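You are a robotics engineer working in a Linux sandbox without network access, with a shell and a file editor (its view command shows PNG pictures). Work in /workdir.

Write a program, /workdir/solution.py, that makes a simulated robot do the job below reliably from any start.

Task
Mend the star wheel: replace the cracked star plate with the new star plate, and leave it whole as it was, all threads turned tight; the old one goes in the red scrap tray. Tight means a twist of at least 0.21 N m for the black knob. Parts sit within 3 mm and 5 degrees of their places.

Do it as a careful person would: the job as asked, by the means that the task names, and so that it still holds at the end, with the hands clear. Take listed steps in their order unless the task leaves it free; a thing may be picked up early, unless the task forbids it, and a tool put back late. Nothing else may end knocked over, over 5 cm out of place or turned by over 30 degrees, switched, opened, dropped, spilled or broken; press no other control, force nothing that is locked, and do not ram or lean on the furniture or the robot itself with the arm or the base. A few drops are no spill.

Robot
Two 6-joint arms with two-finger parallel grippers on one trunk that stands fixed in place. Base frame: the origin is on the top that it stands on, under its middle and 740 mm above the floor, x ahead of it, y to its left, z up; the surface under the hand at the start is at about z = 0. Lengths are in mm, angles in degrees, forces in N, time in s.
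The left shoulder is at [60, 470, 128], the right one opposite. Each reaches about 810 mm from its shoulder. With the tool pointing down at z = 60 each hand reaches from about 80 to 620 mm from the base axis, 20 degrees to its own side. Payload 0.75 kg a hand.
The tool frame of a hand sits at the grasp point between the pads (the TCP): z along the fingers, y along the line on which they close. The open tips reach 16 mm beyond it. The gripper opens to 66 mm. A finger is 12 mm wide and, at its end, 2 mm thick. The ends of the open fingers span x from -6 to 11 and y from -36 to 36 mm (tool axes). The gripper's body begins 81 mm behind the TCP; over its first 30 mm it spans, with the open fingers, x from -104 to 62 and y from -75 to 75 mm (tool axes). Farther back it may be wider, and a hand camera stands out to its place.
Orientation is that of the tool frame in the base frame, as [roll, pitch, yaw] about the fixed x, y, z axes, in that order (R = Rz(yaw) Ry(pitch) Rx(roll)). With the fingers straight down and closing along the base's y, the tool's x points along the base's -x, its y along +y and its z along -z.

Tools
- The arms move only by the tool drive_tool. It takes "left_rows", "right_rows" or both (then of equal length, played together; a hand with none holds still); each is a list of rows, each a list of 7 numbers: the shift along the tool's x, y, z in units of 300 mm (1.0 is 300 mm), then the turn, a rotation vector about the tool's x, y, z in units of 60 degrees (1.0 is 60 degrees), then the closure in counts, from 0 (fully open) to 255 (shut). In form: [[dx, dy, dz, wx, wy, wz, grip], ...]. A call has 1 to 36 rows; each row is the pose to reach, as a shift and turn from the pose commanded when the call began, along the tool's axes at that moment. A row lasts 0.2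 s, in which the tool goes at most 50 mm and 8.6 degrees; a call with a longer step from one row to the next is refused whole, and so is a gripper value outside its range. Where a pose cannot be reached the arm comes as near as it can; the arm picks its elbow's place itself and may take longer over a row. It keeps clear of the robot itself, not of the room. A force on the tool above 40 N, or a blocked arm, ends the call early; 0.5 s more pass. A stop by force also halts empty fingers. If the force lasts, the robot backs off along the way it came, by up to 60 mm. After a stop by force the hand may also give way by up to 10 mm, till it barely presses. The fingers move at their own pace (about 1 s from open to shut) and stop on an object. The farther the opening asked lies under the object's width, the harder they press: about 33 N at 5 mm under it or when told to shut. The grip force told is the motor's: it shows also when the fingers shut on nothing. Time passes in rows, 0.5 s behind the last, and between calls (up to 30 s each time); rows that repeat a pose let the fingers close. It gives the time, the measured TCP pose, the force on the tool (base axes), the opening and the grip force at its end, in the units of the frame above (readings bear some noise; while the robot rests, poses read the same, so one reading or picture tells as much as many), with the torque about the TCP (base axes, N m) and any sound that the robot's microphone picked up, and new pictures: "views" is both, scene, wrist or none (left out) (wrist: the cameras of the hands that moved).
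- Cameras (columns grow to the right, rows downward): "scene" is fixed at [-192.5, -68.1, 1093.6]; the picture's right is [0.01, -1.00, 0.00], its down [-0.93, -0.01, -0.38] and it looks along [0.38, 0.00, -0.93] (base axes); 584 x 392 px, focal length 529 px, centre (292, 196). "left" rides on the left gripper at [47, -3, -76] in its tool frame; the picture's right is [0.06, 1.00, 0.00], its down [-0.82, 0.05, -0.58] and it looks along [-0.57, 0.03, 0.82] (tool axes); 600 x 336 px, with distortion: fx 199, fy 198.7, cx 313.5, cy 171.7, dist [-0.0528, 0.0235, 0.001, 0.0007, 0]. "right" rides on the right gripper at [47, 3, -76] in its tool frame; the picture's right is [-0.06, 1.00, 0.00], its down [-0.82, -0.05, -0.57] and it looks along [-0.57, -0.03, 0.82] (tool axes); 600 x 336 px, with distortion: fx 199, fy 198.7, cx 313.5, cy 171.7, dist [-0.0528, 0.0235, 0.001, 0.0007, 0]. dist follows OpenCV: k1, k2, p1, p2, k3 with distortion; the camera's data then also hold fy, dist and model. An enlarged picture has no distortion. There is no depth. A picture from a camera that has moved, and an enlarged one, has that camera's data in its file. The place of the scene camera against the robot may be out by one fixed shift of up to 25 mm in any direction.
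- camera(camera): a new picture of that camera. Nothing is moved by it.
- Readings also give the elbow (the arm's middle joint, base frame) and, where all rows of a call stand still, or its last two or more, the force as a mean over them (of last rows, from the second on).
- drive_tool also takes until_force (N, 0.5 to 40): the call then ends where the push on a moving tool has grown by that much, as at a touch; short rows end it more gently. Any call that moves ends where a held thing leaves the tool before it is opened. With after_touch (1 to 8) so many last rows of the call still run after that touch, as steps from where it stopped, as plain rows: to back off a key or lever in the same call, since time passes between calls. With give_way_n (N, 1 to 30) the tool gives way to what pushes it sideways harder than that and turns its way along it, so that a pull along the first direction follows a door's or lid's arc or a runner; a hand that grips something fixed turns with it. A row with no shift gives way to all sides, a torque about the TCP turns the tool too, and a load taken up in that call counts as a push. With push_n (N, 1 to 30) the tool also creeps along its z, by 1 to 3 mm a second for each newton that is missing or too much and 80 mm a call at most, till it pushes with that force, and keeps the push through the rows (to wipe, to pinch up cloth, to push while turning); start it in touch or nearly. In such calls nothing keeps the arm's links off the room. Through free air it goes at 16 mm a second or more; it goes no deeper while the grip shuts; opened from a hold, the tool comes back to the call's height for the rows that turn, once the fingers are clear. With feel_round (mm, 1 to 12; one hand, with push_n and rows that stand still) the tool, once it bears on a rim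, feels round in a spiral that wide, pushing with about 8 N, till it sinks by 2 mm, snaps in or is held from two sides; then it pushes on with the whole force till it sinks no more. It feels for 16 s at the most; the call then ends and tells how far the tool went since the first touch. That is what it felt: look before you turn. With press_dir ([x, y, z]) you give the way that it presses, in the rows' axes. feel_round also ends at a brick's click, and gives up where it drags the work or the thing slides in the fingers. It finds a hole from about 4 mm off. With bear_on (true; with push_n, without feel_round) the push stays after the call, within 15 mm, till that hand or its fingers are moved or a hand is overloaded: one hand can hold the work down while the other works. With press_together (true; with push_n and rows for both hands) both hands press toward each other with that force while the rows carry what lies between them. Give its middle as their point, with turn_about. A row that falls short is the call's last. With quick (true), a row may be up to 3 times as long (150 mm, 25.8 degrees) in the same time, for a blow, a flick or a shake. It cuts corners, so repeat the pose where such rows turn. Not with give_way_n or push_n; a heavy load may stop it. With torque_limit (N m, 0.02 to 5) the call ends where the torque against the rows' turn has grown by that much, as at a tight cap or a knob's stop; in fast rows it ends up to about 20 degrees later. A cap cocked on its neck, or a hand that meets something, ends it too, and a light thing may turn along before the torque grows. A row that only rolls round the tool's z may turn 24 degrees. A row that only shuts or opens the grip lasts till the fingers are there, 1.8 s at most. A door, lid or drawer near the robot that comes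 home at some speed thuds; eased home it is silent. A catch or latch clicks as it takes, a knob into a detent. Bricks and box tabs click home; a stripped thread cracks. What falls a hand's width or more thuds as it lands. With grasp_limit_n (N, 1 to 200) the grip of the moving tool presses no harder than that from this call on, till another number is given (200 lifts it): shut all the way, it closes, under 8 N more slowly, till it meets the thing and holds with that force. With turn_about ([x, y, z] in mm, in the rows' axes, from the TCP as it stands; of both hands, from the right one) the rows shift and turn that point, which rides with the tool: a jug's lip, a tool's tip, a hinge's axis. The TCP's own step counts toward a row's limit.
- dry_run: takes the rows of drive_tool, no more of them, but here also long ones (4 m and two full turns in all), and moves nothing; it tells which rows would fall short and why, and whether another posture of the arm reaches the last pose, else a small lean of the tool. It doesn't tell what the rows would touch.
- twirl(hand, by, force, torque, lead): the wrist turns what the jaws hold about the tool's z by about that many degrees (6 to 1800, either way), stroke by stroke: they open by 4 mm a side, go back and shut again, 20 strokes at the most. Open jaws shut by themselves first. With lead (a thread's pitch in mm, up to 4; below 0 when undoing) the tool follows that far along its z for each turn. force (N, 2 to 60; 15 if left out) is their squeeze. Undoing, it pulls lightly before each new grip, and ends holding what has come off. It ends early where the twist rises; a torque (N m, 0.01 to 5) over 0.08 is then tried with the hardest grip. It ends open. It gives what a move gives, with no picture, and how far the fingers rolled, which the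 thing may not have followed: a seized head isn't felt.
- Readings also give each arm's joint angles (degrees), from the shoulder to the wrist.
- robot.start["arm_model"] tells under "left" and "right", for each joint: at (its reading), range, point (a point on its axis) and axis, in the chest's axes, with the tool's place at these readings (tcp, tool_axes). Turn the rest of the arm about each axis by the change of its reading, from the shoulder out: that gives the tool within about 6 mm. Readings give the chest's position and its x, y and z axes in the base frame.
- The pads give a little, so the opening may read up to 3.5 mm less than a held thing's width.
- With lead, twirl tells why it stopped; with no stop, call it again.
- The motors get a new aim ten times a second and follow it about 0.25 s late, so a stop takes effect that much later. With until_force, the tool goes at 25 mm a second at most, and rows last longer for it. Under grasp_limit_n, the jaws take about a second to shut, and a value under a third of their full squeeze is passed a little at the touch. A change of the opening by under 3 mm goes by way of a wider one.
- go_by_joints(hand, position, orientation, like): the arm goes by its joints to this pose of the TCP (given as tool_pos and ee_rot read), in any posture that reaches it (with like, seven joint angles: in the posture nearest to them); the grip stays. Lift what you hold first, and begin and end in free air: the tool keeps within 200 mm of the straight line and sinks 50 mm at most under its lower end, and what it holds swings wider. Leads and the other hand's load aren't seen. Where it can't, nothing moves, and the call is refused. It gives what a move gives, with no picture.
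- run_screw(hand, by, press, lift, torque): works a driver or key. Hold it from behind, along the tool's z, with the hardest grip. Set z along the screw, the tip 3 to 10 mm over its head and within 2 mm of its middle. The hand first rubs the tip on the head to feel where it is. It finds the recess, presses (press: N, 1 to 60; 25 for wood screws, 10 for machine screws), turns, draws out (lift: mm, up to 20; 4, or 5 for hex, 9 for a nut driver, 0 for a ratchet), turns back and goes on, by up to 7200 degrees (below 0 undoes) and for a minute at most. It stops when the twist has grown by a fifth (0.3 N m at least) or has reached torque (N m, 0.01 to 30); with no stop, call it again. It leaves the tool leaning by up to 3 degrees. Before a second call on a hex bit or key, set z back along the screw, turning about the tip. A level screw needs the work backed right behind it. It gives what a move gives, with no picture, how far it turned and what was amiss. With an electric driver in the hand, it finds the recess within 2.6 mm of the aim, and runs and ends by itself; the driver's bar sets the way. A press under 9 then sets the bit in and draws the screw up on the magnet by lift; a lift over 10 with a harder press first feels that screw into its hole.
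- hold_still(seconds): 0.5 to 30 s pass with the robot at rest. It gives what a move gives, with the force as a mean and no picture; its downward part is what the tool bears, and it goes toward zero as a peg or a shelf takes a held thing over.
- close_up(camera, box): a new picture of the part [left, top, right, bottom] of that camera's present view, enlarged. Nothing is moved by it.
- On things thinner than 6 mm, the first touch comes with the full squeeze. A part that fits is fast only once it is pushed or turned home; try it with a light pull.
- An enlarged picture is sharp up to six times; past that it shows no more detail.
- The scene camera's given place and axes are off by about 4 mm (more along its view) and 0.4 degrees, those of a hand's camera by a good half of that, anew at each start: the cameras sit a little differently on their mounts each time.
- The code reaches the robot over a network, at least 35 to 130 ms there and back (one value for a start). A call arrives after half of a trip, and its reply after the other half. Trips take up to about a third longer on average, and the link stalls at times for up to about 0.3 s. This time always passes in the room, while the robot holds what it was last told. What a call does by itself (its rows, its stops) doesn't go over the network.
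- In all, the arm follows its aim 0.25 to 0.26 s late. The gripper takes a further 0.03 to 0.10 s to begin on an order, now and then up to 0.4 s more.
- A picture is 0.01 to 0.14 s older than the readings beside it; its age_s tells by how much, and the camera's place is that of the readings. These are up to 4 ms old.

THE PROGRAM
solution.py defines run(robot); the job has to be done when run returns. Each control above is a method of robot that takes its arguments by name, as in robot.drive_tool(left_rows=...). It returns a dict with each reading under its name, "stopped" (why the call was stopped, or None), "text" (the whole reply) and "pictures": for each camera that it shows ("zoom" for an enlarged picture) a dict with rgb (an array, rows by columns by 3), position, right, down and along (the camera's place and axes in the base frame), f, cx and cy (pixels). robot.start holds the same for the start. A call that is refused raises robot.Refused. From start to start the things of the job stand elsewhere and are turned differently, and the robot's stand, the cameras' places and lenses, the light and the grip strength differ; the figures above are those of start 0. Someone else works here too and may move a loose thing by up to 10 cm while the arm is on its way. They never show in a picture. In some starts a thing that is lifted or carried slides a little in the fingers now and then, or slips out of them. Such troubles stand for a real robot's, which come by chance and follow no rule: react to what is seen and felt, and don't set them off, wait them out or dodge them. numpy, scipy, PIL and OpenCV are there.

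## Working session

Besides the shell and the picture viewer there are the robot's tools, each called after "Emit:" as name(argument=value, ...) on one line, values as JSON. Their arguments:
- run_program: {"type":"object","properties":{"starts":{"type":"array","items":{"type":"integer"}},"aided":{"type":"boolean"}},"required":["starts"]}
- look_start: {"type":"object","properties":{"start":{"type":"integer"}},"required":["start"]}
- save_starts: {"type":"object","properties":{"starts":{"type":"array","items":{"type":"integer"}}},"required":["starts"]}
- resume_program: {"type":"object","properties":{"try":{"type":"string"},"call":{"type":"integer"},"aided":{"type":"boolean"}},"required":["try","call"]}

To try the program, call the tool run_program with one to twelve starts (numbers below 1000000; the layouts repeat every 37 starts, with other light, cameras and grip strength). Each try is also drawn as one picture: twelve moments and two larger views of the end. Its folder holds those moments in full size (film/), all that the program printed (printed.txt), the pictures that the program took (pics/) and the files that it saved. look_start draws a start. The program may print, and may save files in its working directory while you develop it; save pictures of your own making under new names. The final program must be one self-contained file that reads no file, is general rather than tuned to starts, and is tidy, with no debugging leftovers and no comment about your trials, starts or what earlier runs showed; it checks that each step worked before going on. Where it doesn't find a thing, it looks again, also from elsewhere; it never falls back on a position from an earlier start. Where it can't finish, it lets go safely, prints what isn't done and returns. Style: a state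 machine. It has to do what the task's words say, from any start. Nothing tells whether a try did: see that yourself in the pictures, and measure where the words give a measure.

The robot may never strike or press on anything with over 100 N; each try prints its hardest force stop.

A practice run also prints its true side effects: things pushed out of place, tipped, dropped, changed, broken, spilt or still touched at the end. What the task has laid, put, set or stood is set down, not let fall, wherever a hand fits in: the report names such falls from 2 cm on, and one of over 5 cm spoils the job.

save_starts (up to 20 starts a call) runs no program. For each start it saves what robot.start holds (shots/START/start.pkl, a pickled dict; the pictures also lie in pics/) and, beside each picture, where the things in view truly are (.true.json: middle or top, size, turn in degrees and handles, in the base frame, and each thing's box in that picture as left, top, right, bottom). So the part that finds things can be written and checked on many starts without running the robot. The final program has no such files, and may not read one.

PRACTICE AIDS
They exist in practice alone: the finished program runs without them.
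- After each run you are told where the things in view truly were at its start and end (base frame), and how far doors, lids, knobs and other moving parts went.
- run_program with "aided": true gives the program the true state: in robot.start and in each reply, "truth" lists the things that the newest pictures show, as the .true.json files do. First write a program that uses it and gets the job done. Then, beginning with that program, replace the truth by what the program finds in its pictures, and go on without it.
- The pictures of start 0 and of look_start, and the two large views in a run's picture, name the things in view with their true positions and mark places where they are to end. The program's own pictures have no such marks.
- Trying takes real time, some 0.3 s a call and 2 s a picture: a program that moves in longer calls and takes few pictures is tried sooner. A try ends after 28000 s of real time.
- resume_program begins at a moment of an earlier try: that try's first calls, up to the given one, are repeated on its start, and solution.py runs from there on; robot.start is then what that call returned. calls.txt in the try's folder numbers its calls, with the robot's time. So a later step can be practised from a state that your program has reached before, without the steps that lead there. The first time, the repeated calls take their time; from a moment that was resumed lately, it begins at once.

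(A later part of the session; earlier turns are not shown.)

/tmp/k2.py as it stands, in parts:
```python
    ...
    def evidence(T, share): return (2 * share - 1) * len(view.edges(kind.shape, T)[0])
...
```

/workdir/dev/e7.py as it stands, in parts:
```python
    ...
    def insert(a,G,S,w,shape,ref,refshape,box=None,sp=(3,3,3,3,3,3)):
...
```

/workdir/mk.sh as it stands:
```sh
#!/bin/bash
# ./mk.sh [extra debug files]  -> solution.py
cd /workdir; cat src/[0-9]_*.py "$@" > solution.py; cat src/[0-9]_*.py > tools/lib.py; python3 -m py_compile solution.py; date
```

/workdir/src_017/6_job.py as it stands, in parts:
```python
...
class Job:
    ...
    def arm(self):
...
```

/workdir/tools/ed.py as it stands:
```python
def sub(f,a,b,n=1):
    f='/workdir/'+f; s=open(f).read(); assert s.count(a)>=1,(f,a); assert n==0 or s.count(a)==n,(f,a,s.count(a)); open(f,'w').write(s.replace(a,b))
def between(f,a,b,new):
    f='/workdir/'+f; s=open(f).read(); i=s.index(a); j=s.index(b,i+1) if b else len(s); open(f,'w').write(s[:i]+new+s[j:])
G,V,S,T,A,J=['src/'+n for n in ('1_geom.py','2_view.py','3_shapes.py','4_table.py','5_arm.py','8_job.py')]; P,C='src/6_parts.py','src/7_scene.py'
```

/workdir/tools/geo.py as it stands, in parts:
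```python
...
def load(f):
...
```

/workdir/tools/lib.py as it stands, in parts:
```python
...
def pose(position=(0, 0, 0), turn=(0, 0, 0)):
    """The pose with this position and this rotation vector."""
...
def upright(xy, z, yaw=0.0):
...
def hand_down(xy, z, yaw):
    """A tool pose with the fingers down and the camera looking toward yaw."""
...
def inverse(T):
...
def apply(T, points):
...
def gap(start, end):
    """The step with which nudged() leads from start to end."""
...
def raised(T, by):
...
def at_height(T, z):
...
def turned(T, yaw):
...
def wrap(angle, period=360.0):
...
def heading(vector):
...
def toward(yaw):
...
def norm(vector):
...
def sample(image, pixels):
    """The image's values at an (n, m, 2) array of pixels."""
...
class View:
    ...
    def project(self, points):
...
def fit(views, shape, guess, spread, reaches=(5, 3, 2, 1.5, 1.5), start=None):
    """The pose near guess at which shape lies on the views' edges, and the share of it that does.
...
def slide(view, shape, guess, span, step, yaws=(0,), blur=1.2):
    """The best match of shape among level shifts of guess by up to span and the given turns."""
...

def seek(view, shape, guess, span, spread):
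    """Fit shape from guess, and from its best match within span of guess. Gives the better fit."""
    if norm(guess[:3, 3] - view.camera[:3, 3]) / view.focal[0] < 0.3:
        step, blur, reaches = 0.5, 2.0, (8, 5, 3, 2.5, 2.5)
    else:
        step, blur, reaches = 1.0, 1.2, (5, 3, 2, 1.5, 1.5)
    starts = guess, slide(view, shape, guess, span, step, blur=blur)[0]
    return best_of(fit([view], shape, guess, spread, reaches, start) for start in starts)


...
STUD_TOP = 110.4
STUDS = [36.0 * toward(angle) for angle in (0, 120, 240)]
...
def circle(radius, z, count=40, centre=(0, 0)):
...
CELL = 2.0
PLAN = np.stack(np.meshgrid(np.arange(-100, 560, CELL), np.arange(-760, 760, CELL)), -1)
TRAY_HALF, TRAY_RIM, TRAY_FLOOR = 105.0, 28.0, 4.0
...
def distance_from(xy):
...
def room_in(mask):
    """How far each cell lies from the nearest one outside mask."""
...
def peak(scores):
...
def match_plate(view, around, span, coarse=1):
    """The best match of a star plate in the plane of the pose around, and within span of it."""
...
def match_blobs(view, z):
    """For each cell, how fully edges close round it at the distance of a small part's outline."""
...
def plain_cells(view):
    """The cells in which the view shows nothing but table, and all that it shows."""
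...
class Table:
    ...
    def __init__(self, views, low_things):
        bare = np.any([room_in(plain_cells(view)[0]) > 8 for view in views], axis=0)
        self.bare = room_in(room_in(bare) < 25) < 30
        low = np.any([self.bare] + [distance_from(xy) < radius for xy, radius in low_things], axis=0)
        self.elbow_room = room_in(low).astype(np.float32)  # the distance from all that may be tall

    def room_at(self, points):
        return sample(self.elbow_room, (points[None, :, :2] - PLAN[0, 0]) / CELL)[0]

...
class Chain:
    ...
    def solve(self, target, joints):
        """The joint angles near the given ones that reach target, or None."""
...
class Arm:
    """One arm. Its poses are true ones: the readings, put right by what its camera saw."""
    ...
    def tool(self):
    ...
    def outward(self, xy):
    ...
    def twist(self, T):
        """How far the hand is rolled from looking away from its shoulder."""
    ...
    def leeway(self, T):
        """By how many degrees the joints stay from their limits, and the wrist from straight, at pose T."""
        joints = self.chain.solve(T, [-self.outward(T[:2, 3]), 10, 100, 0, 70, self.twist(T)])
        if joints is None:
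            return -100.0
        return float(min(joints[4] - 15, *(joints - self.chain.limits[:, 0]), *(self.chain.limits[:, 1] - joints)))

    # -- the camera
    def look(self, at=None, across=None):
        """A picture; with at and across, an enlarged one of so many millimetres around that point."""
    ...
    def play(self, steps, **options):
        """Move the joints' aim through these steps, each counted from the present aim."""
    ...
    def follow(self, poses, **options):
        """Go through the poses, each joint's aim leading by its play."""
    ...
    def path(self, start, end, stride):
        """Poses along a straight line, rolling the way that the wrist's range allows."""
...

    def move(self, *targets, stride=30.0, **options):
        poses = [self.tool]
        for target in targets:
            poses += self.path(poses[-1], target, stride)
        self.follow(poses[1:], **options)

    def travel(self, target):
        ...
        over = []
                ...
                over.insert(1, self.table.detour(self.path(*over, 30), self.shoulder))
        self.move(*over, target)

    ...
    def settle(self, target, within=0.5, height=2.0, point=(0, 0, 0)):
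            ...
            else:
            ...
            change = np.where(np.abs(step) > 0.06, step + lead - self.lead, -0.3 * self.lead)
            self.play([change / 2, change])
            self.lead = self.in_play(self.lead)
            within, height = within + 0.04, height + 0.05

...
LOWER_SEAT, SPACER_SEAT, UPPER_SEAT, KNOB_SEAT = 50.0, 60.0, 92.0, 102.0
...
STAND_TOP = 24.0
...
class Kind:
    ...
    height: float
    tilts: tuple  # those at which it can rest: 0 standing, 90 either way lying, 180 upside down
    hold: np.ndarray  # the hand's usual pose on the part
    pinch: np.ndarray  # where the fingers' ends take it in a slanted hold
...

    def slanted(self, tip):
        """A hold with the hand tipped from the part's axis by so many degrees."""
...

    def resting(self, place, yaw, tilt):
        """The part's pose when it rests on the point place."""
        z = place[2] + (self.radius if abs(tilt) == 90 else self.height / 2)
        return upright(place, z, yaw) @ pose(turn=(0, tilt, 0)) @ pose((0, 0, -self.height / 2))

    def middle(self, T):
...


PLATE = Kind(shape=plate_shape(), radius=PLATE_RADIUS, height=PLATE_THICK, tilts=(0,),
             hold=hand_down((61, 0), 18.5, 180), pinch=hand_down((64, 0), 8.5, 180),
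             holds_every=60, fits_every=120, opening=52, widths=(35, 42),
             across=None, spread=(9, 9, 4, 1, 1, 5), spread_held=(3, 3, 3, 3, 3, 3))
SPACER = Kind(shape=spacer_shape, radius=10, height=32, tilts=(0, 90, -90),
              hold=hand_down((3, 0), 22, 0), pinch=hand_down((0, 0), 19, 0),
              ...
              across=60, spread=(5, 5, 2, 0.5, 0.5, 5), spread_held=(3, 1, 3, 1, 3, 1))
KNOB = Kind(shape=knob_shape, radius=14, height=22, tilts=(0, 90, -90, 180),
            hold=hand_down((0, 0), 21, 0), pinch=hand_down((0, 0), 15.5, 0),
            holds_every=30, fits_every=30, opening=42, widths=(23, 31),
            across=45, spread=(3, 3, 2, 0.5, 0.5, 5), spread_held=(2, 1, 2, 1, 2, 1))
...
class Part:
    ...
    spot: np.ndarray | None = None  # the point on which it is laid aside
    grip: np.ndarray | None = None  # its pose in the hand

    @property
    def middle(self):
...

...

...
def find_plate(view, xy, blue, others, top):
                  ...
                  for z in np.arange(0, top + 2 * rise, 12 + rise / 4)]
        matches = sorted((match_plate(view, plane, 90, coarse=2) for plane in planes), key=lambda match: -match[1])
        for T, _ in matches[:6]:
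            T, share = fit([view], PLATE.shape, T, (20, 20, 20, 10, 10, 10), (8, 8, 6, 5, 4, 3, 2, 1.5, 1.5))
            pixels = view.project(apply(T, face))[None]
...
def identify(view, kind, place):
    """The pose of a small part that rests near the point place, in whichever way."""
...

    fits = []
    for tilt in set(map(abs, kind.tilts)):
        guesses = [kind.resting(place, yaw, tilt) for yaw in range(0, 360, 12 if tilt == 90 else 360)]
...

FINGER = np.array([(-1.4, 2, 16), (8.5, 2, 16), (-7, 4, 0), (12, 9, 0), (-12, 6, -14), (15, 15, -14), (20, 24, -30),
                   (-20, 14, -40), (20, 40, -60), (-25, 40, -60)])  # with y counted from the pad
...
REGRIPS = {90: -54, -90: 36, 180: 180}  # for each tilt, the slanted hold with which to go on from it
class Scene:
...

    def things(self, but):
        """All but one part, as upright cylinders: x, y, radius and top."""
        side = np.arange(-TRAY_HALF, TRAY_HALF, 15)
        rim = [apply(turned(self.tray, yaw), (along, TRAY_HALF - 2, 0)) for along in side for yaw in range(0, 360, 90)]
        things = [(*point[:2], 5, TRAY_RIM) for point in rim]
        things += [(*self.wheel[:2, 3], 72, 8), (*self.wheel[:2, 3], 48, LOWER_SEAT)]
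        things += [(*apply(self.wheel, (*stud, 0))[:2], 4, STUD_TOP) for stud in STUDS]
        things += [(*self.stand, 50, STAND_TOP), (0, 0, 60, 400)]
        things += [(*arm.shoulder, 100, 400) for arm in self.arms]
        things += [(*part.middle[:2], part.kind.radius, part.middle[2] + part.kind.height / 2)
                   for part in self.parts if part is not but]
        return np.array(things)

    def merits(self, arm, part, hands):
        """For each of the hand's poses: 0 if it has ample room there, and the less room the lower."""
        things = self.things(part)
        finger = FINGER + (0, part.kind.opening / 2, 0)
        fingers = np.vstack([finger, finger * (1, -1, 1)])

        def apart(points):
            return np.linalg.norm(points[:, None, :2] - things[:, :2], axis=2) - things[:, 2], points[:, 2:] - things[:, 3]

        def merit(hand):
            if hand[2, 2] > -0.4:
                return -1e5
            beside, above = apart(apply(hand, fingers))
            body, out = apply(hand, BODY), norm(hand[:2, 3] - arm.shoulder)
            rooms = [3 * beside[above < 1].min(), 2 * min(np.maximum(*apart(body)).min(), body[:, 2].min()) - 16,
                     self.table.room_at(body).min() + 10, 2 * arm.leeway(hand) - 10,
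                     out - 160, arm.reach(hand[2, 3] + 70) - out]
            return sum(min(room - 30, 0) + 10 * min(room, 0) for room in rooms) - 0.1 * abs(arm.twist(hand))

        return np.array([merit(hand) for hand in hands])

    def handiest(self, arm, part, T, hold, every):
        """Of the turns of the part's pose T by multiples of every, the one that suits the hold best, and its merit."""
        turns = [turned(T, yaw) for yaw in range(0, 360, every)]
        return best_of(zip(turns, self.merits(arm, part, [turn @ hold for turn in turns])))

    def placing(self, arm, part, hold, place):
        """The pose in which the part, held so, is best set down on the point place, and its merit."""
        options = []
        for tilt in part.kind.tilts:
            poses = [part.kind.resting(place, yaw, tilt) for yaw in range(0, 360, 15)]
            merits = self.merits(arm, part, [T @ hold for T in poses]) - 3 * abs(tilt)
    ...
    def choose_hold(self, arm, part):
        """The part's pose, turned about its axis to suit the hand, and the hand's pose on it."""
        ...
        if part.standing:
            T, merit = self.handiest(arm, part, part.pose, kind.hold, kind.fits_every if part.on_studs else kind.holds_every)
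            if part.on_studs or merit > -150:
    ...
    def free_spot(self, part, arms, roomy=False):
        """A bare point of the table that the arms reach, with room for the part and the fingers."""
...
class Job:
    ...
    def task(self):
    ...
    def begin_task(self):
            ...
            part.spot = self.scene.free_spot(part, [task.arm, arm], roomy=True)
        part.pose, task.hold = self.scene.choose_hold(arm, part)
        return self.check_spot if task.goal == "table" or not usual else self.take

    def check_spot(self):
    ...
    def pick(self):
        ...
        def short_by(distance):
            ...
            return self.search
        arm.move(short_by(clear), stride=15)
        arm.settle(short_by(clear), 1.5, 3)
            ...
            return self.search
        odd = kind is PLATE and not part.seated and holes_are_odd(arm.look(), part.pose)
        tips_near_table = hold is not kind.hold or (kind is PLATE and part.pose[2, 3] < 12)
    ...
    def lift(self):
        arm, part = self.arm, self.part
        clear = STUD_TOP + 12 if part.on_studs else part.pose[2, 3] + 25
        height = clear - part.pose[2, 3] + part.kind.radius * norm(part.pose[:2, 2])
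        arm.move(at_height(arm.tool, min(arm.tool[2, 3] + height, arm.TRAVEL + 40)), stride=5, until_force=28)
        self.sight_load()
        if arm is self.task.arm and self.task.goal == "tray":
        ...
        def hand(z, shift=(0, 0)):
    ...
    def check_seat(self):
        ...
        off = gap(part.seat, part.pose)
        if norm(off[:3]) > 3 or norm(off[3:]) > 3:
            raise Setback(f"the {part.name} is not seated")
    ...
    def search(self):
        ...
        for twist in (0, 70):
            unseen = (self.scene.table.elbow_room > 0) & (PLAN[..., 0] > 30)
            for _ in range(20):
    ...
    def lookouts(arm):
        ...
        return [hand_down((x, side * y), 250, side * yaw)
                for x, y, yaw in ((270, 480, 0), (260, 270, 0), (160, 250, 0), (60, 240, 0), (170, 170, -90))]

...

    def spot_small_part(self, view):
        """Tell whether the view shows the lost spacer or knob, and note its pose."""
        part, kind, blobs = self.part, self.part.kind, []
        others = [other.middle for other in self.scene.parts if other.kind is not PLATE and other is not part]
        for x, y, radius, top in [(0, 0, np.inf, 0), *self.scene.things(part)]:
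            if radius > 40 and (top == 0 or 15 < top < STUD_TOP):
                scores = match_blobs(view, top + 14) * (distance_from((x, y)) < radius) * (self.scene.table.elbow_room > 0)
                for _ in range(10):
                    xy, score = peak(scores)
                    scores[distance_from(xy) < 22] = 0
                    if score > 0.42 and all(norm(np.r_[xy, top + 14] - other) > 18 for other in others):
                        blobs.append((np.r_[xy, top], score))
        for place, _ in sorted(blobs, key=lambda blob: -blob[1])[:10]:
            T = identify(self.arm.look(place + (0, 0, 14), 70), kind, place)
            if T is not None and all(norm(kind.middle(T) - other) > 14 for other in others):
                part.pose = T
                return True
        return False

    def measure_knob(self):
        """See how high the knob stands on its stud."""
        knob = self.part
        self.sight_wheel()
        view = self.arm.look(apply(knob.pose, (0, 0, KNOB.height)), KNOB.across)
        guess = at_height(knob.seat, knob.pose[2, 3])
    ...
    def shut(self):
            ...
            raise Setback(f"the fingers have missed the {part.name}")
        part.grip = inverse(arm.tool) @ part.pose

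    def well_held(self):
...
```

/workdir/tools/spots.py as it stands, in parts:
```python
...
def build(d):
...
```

```bash
cd /workdir && python3 - <<'E'
import sys; sys.path.insert(0,'tools')
from ed import *
sub(T,'np.arange(-100, 560, CELL)','np.arange(-100, 660, CELL)')
between(T,'        bare = np.any([room_in(plain','    def room_at','''        plain = np.any([room_in(plain_cells(view)[0]) > 8 for view in views], axis=0)
        patches, _ = ndimage.label(room_in(plain) >= 25)
        self.bare = room_in((patches == 0) | (np.bincount(patches.ravel())[patches] < 150)) < 30
        low = np.any([self.bare] + [distance_from(xy) < radius for xy, radius in low_things], axis=0)
        self.elbow_room = np.float32(room_in(low) - room_in(~low))  # the distance from all that may be tall

''')
sub(A,'''        return float(min(joints[4] - 15, *(joints - self.chain.limits[:, 0]), *(self.chain.limits[:, 1] - joints)))
''','''        low, high = self.chain.limits.T
        return float(min(2 * (162 - joints[2]), joints[4] - 15, *(joints - low), *(high - joints)))

    def slack(self, T):
        """How far the arm is from full stretch at pose T."""
        return 600 - norm(apply(T, (0, 0, -200)) - self.chain.points[1])
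''')
sub(A,'"""By how many degrees the joints stay from their limits, and the wrist from straight, at pose T."""',
 '"""By how many degrees pose T keeps the joints off their limits, a folded elbow and a straight wrist."""')
sub(A,'''    def move(self, *targets, stride=30.0, **options):
        poses = [self.tool]
        for target in targets:
            poses += self.path(poses[-1], target, stride)
        self.follow(poses[1:], **options)
''','''    def move(self, target, stride=12.0, via=(), **options):
        poses = [self.tool]
        for T in via:
            poses += self.path(poses[-1], T, 30)
        self.follow(poses[1:] + self.path(poses[-1], target, stride), **options)
''')
sub(A,'self.move(*over, target)','self.move(target, via=over)')
sub(A,'''            self.play([change / 2, change])
''','''            self.play(np.linspace(0, change, 3 + int(np.abs(change).max() / 3))[1:])
''')
# parts
sub(P,'''    tilts: tuple  # those at which it can rest: 0 standing, 90 either way lying, 180 upside down
''','''    rests: dict  # the height of its middle for each tilt at which it can rest
''')
sub(P,'''        z = place[2] + (self.radius if abs(tilt) == 90 else self.height / 2)
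        return upright(place, z, yaw) @ pose(turn=(0, tilt, 0)) @ pose((0, 0, -self.height / 2))
''','''        middle = upright(place, place[2] + self.rests[abs(tilt)], yaw)
        return middle @ pose(turn=(0, tilt, 0)) @ pose((0, 0, -self.height / 2))
''')
sub(P,'tilts=(0,),','rests={0: 5},'); sub(P,'tilts=(0, 90, -90),','rests={0: 16, 90: 10},'); sub(P,'tilts=(0, 90, -90, 180),','rests={0: 11, 60: 13, 90: 14, 180: 11},')
between(P,'    fits = []\n    for tilt in set(',None,'''    def shade(radius):
        return np.median(sample(view.rgb, view.project(kind.middle(T) + circle(radius, 0)[0])[None])[..., 2])

    fits = []
    for tilt in kind.rests:
        guesses = [kind.resting(place, yaw, tilt) for yaw in range(0, 360, 12 if tilt % 180 else 360)]
        matches = ranked(slide(view, kind.shape, T, 16, 0.8, blur=2.0) for T in guesses)
        fits += [fit([view], kind.shape, T, (8, 8, 8, 3, 3, 10), (8, 6, 4, 3, 2, 2)) for T in matches[:5]]
    T, share = max(fits, key=lambda found: evidence(*found))
    dark = shade(8) < 0.65 * shade(24)
    return T if share > 0.72 and evidence(T, share) > 45 and dark == (kind is KNOB) else None


''')
sub(P,'''        matches = sorted((match_plate(view, plane, 90, coarse=2) for plane in planes), key=lambda match: -match[1])
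        for T, _ in matches[:6]:
''','''        for T in ranked(match_plate(view, plane, 90, coarse=2) for plane in planes)[:6]:
''')
sub(V,'''def seek(view''','''def ranked(matches):
    """Of such pairs, the poses from the best to the worst."""
    return [match[0] for match in sorted(matches, key=lambda match: -match[1])]


def seek(view''')
# scene
between(C,'FINGER = ','REGRIPS','''FINGER = np.vstack([np.linspace((-1.4, 2, 16), (-28, 9, -60), 16),
                    np.linspace((8.5, 2, 16), (24, 35, -60), 16)])  # its outer edges, with y counted from the pad
BODY = np.array([(x, side * y, -81) for x, y in ((-104, 25), (-60, 25), (-25, 75), (25, 75), (62, 25), (0, 25))
                 for side in (-1, 1)] + [(0, 0, -150), (0, 0, -240)])
''')
between(C,'    def things','    def handiest','''    def things(self, but):
        """All but one part, as upright cylinders: x, y, radius, bottom and top."""
        side = np.arange(-TRAY_HALF, TRAY_HALF, 15)
        rim = [apply(turned(self.tray, yaw), (along, TRAY_HALF - 2, 0)) for along in side for yaw in range(0, 360, 90)]
        things = [(*point[:2], 5, 0, TRAY_RIM) for point in rim]
        things += [(*self.wheel[:2, 3], 72, 0, 9), (*self.wheel[:2, 3], 48, 0, LOWER_SEAT)]
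        things += [(*apply(self.wheel, (*stud, 0))[:2], 4, 0, STUD_TOP) for stud in STUDS]
        things += [(*self.stand, 50, 0, STAND_TOP), (0, 0, 45, 0, 400)]
        things += [(*arm.shoulder, 100, 0, 400) for arm in self.arms]
        things += [(*part.middle[:2], part.kind.radius, *(part.middle[2] + part.kind.height * np.array([-0.5, 0.5])))
                   for part in self.parts if part is not but]
        return np.array(things)

    def merits(self, arm, part, hands):
        """For each of the hand's poses: 0 if it has ample room there, and the less room the lower."""
        x, y, radius, bottom, top = self.things(part).T
        finger = FINGER + (0, part.kind.opening / 2, 0)
        fingers = np.vstack([finger, finger * (1, -1, 1)])

        def apart(points):
            """How far the points are from each thing, sideways and in height."""
            beside = np.hypot(points[:, :1] - x, points[:, 1:2] - y) - radius
            return beside, np.maximum(points[:, 2:] - top, bottom - points[:, 2:])

        def merit(hand):
            if hand[2, 2] > -0.4:
                return -1e5
            beside, over = apart(apply(hand, fingers))
            body = apply(hand, BODY)
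            limits = [2 * arm.leeway(hand) - 10, arm.slack(hand @ pose((0, 0, -70)))]
            rooms = limits + [3 * beside[over < 1].min(), 2 * min(np.maximum(*apart(body)).min(), *body[:, 2]) - 16,
                              self.table.room_at(body).min() + 10, norm(hand[:2, 3] - arm.shoulder) - 160]
            cramped = sum(max(30 - room, 0) + 10 * max(-room, 0) for room in rooms) + 3e3 * (min(limits) < 0)
            failures = sum(norm(gap(failed, hand)) < 25 for failed in part.failed)
            return -cramped - 200 * failures - 0.1 * abs(arm.twist(hand))

        return np.array([merit(hand) for hand in hands])

''')
sub(C,'''        for tilt in part.kind.tilts:
''','''        for tilt in [0] + [tilt for tilt in REGRIPS if abs(tilt) in part.kind.rests]:
''')
sub(C,'kind.hold, kind.fits_every if part.on_studs else kind.holds_every)','kind.hold, kind.holds_every)')
sub(P,'''    grip: np.ndarray | None = None  # its pose in the hand
''','''    grip: np.ndarray | None = None  # its pose in the hand
    failed: tuple = ()  # the poses in which the hand has not got hold of it
''')
sub(J,'''        part.pose, task.hold = self.scene.choose_hold(arm, part)
''','''        part.pose, task.hold = self.scene.choose_hold(arm, part)
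        part.failed += (part.pose @ task.hold,)
''')
sub(J,'''        part.grip = inverse(arm.tool) @ part.pose
''','''        part.grip, part.failed = inverse(arm.tool) @ part.pose, ()
''')
sub(J,'kind is PLATE and not part.seated and holes_are_odd','kind is PLATE and holes_are_odd')
sub(J,'''        clear = STUD_TOP + 12 if part.on_studs else part.pose[2, 3] + 25
        height = clear - part.pose[2, 3] + part.kind.radius * norm(part.pose[:2, 2])
        arm.move(at_height(arm.tool, min(arm.tool[2, 3] + height, arm.TRAVEL + 40)), stride=5, until_force=28)
''','''        clear = raised(arm.tool, STUD_TOP + 12 - part.pose[2, 3]) if part.on_studs else arm.tool @ pose((0, 0, -25))
        z = clear[2, 3] + part.kind.radius * norm(part.pose[:2, 2])
        arm.move(at_height(clear, min(z, arm.TRAVEL + 40)), stride=5, until_force=28)
''')
sub(J,'''        if norm(off[:3]) > 3 or norm(off[3:]) > 3:''','''        if max(norm(off[:2]), off[2], norm(off[3:])) > 2.5:''')
sub(J,'arm.move(short_by(clear), stride=15)','arm.move(short_by(clear))')
sub(J,'''                for x, y, yaw in ((270, 480, 0), (260, 270, 0), (160, 250, 0), (60, 240, 0), (170, 170, -90))]''',
'''                for x, y, yaw in ((290, 540, 40), (290, 460, 0), (260, 270, 0), (160, 250, 0), (60, 240, 0), (170, 170, -90))]''')
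sub(J,'unseen = (self.scene.table.elbow_room > 0) &','unseen = (self.scene.table.elbow_room > -20) &')
between(J,'    def spot_small_part','    def measure_knob','''    def spot_small_part(self, view):
        """Tell whether the view shows the lost spacer or knob, and note its pose."""
        part, scene, eye, blobs = self.part, self.scene, view.camera[:3, 3], []
        others = [other.middle for other in scene.parts if other.kind is not PLATE and other is not part]

        def unclaimed(point, places):
            return all(norm(np.cross(place - eye, point - eye)) > 14 * norm(point - eye) for place in places)

        for x, y, radius, _, top in [(0, 0, np.inf, 0, 0), *scene.things(part)]:
            if radius > 45 and top < STUD_TOP:
                scores = match_blobs(view, top + 14) * (distance_from((x, y)) < radius) * (scene.table.elbow_room > -30)
                for _ in range(10):
                    xy, score = peak(scores)
                    scores[distance_from(xy) < 22] = 0
                    if score > 0.42 and unclaimed(np.r_[xy, top + 14], others):
                        blobs.append((np.r_[xy, top], score))
        for place in ranked(blobs)[:12]:
            T = identify(self.arm.look(place + (0, 0, 14), 70), part.kind, place)
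            if T is not None and unclaimed(part.kind.middle(T), others):
                part.pose = T
                return True
        return False

''')
E
grep -n "on_studs" src/*.py | cut -c1-170
```

```text
src/6_parts.py:72:    def on_studs(self):
src/6_parts.py:77:        return self.on_studs and self.pose[2, 3] < self.seat[2, 3] + 4
src/7_scene.py:95:            if part.on_studs or merit > -150:
src/8_job.py:147:        return self.approach_knob if self.part.kind is KNOB and self.part.on_studs else self.pick
src/8_job.py:179:        elif kind is SPACER and part.on_studs:
src/8_job.py:201:        clear = raised(arm.tool, STUD_TOP + 12 - part.pose[2, 3]) if part.on_studs else arm.tool @ pose((0, 0, -25))
src/8_job.py:402:        if part.on_studs and (part.seated or kind is not PLATE):
```

```bash
cd /workdir && ./mk.sh dev/dbg2.py dev/drop.py && cat > /tmp/t.py <<'E'
import sys; sys.path.insert(0,'/workdir/tools')
from spots import *
for d,cases in (('019_start2',[]),('019_start4',[]),('019_start10',[(0,(174,146,10),0,0)]),('019_start12',[(0,(297,422,0),-45,90)]),('019_start13',[(0,(499,507,0),30,90)]),('019_start8',[(4,(478,466,0),0,180)]),('019_start3',[(4,(121,283,0),y,60) for y in (0,90,180,270)]),('019_start7',[(4,(171,466,0),0,180),(4,(274,607,0),0,60)])):
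    sc,vs=build(d); a=sc.arms[0]; o=[]
    for yaw in range(0,60,10):
        T,m=sc.handiest(a,sc.cracked,turned(sc.cracked.pose,yaw),PLATE.hold,60); o.append((round(wrap(heading(T[:,0])-a.outward(T[:2,3])+180)),round(m)))
    print('  cracked',o)
    a=sc.arms[1]
    for i,pl,yaw,tilt in cases:
        p=sc.upper[i]; p.pose=p.kind.resting(np.array(pl,float),yaw,tilt); p.spot=sc.free_spot(p,[a,a],True); t=time.time()
        T,h=sc.choose_hold(a,p); H=T@h; pl2,m2=sc.placing(a,p,h,p.spot)
        print('  ',p.name,pl,yaw,tilt,'z',H[:3,2],'x',H[:3,0],'merit',round(sc.merits(a,p,[H])[0]),'-> tilt',round(np.degrees(np.arccos(pl2[2,2]))),round(m2),round(time.time()-t,1),'s')
E
python3 /tmp/t.py
```

```text
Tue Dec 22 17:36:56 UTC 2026
019_start2 [140.55 221.18  24.  ] 0.85 [[141.0, 220.0, 29.0]]
  cracked [(-18, -882), (-8, -881), (2, -881), (-48, -908), (-38, -890), (-28, -883)]
019_start4 [200.1  241.15  24.  ] 0.88 [[205.0, 241.0, 29.0]]
  cracked [(-18, -882), (-8, -881), (2, -881), (-48, -908), (-38, -890), (-28, -883)]
019_start10 [ 30.08 249.33  24.  ] 0.69 [[29.0, 248.0, 29.0]]
  cracked [(-23, -1149), (-13, -947), (-3, -1065), (67, -6526), (77, -6318), (87, -6207)]
   spacer (174, 146, 10) 0 0 z [-0.7  -0.4  -0.59] x [ 0.51  0.29 -0.81] merit -233 -> tilt 0 -3 0.8 s
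019_start12 [232.84 346.14  24.  ] 0.73 [[231.0, 347.0, 29.0]]
  cracked [(-18, -882), (-8, -881), (2, -881), (-48, -908), (-38, -890), (-28, -883)]
   spacer (297, 422, 0) -45 90 z [ 0.22 -0.22 -0.95] x [-0.67  0.67 -0.31] merit -296 -> tilt 90 -309 1.4 s
019_start13 [253.81 340.96  24.  ] 0.84 [[253.0, 343.0, 29.0]]
  cracked [(-18, -882), (-8, -881), (2, -881), (-48, -908), (-38, -890), (-28, -883)]
   spacer (499, 507, 0) 30 90 z [ 0.7   0.4  -0.59] x [-0.51 -0.29 -0.81] merit -15 -> tilt 0 -5 1.4 s
019_start8 [232.04 302.9   24.  ] 0.79 [[225.0, 303.0, 29.0]]
  cracked [(-18, -882), (-8, -881), (2, -881), (-48, -908), (-38, -890), (-28, -883)]
   knob (478, 466, 0) 0 180 z [ 0.7  -0.4  -0.59] x [-0.51  0.29 -0.81] merit -22 -> tilt 90 -416 0.9 s
019_start3 [234.19 199.14  24.  ] 0.76 [[236.0, 200.0, 29.0]]
  cracked [(-18, -882), (-8, -881), (2, -881), (-48, -908), (-38, -890), (-28, -883)]
   knob (121, 283, 0) 0 60 z [-0.1   0.   -0.99] x [-0.99  0.    0.1 ] merit -7 -> tilt 0 -4 1.4 s
   knob (121, 283, 0) 90 60 z [ 0.    0.21 -0.98] x [0.   0.98 0.21] merit -2 -> tilt 90 -282 1.3 s
   knob (121, 283, 0) 180 60 z [ 0.1  -0.   -0.99] x [ 0.99 -0.    0.1 ] merit -31 -> tilt 0 -4 1.4 s
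   knob (121, 283, 0) 270 60 z [ 0.    0.1  -0.99] x [0.   0.99 0.1 ] merit -2 -> tilt 0 -4 1.4 s
019_start7 [114.44 277.05  24.  ] 0.85 [[109.0, 277.0, 29.0]]
  cracked [(-18, -882), (-8, -881), (2, -881), (-48, -908), (-38, -890), (-28, -883)]
   knob (171, 466, 0) 0 180 z [-0.59  0.   -0.81] x [-0.81  0.    0.59] merit -483 -> tilt 90 -525 1.0 s
   knob (274, 607, 0) 0 60 z [-0.41 -0.   -0.91] x [ 0.91 -0.   -0.41] merit -54 -> tilt 0 -6 1.3 s
```

```bash
cd /workdir && cat > /tmp/t2.py <<'E'
import sys; sys.path.insert(0,'/workdir/tools')
from spots import *
import lib
src=open('/workdir/src/7_scene.py').read().replace("            failures =","            if len(hands)==1: print('     ',np.round(rooms))\n            failures =")
exec(src,lib.__dict__); import spots; spots.Scene=lib.Scene
for d in ('019_start2','019_start10'):
    sc,vs=build(d); a=sc.arms[0]; o=[]
    for p in sc.upper: p.pose=upright(p.spot,0)
    for yaw in range(0,60,10):
        T,m=sc.handiest(a,sc.cracked,turned(sc.cracked.pose,yaw),PLATE.hold,60); o.append((round(wrap(heading(T[:,0])-a.outward(T[:2,3])+180)),round(m)))
    print('  cracked',o); sc.merits(a,sc.cracked,[T@PLATE.hold]); sc.merits(a,sc.cracked,[turned(T,-60)@PLATE.hold])
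sc,vs=build('019_start12'); a=sc.arms[1]; p=sc.upper[0]
p.pose=p.kind.resting(np.array((297,422,0.)),-45,90); p.spot=sc.free_spot(p,[a,a],True)
T,h=sc.choose_hold(a,p); H=T@h; pl2,m2=sc.placing(a,p,h,p.spot); print(p.spot,H[:3,3]); sc.merits(a,p,[H]); sc.merits(a,p,[pl2@h]); sc.merits(a,p,[pl2@p.kind.slanted(-54)]);sc.merits(a,p,[pl2@p.kind.slanted(36)])
E
python3 /tmp/t2.py
```

```text
019_start2 [140.55 221.18  24.  ] 0.85 [[141.0, 220.0, 29.0]]
  cracked [(-18, -2), (-8, -1), (2, 0), (-48, -27), (-38, -9), (-28, -3)]
      [ 73.  77.  70.  34.  35. 319.]
      [ 50.  27.  42.  30.  36. 373.]
019_start10 [ 30.08 249.33  24.  ] 0.69 [[29.0, 248.0, 29.0]]
  cracked [(-23, -269), (-13, -67), (-3, -185), (67, -5646), (77, -5438), (87, -5327)]
      [-195.  -11.   70.   62.   93.  413.]
      [-321.   39.   42.   50.   46.  360.]
019_start12 [232.84 346.14  24.  ] 0.73 [[231.0, 347.0, 29.0]]
[434. 440.   0.] [294.72 424.28  22.02]
      [ 23. 368. -23.  76.  29.  79.]
      [ 25. 265. 307.  99.  13. 212.]
      [ 31. 398. 191.  18.  56. 206.]
```

```bash
cd /workdir && python3 - <<'E'
import sys; sys.path.insert(0,'/workdir/tools')
from an import *
for s in (2,10,20):
    class R: start=pickle.load(open(f'/workdir/shots/{s}/start.pkl','rb'))
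    for side in ('left','right'):
        a=Arm(R,side); print(s,side,a.chain.rest,a.chain.limits.T[:,[0,3,5]].ravel(),a.shoulder)
    for yaw in (85,112,172):
        T=hand_down((125,100)-61*toward(yaw),68,yaw); print('  ',a.chain.solve(T,[-a.outward(T[:2, 3]), 10, 100, 0, 70, a.twist(T)]),a.leeway(T))
E
```

```text
2 left [38.92  0.81 80.28 -0.05 99.71 38.72] [-175. -175. -175.  175.  175.  175.] [ 60. 470.]
2 right [ 61.86  29.49  38.57   0.06 112.85  61.58] [-175. -175. -175.  175.  175.  175.] [  60. -470.]
   [83.32 35.14 68.61  0.   76.29 -1.73] 34.86231502432764
   [ 80.3   36.94  65.42  -0.02  77.67 328.25] -153.25302181918778
   [ 77.42  52.98  35.74  -0.04  91.27 265.37] -90.36902248355813
10 left [ -3.16 -15.99  93.03  -0.15 103.72  -3.16] [-175. -175. -175.  175.  175.  175.] [ 59.9 470.1]
10 right [ -0.06 -19.13  90.88  -0.13 108.93  -0.08] [-175. -175. -175.  175.  175.  175.] [  59.9 -469.9]
   [83.3  35.11 68.65 -0.   76.27 -1.74] 34.8864636877743
   [ 80.28  36.92  65.46  -0.03  77.65 328.24] -153.2429861934375
   [ 77.4   52.96  35.77  -0.05  91.25 265.36] -90.35769735531716
20 left [  7.66  -7.23  79.17  -0.06 108.79   7.62] [-175. -175. -175.  175.  175.  175.] [ 59.7 469.9]
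20 right [  0.1  -19.11  90.87  -0.08 108.98  -0.1 ] [-175. -175. -175.  175.  175.  175.] [  59.7 -470.1]
   [83.28 35.17 68.58 -0.   76.3  -1.77] 34.82551871872521
   [ 80.26  36.99  65.38  -0.03  77.69 328.22] -153.2190801699744
   [ 77.38  53.06  35.62  -0.05  91.32 265.34] -90.34050751124767
```

```bash
cd /workdir && python3 - <<'E'
import sys; sys.path.insert(0,'tools')
from ed import *
sub(A,'''        joints = self.chain.solve(T, [-self.outward(T[:2, 3]), 10, 100, 0, 70, self.twist(T)])
''','''        sense = self.chain.axes[0, 2]  # the two arms count their turns in opposite ways
        joints = self.chain.solve(T, [sense * self.outward(T[:2, 3]), 10, 100, 0, 70, -sense * self.twist(T)])
''')
E
./mk.sh dev/dbg2.py dev/drop.py; python3 /tmp/t2.py | head -8
```

```text
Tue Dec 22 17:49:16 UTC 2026
019_start2 [140.55 221.18  24.  ] 0.85 [[141.0, 220.0, 29.0]]
  cracked [(-18, -2), (-8, -1), (2, 0), (12, -1), (22, -3), (-28, -3)]
      [ 73.  77.  70.  34.  35. 319.]
      [ 50.  27.  42.  30.  36. 373.]
019_start10 [ 30.08 249.33  24.  ] 0.69 [[29.0, 248.0, 29.0]]
  cracked [(37, -4), (47, -9), (57, -18), (67, -28), (17, -6), (27, -3)]
      [ 57.  39.  42.  50.  46. 360.]
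      [ 55.  35.  70. -37.  35. 364.]
```

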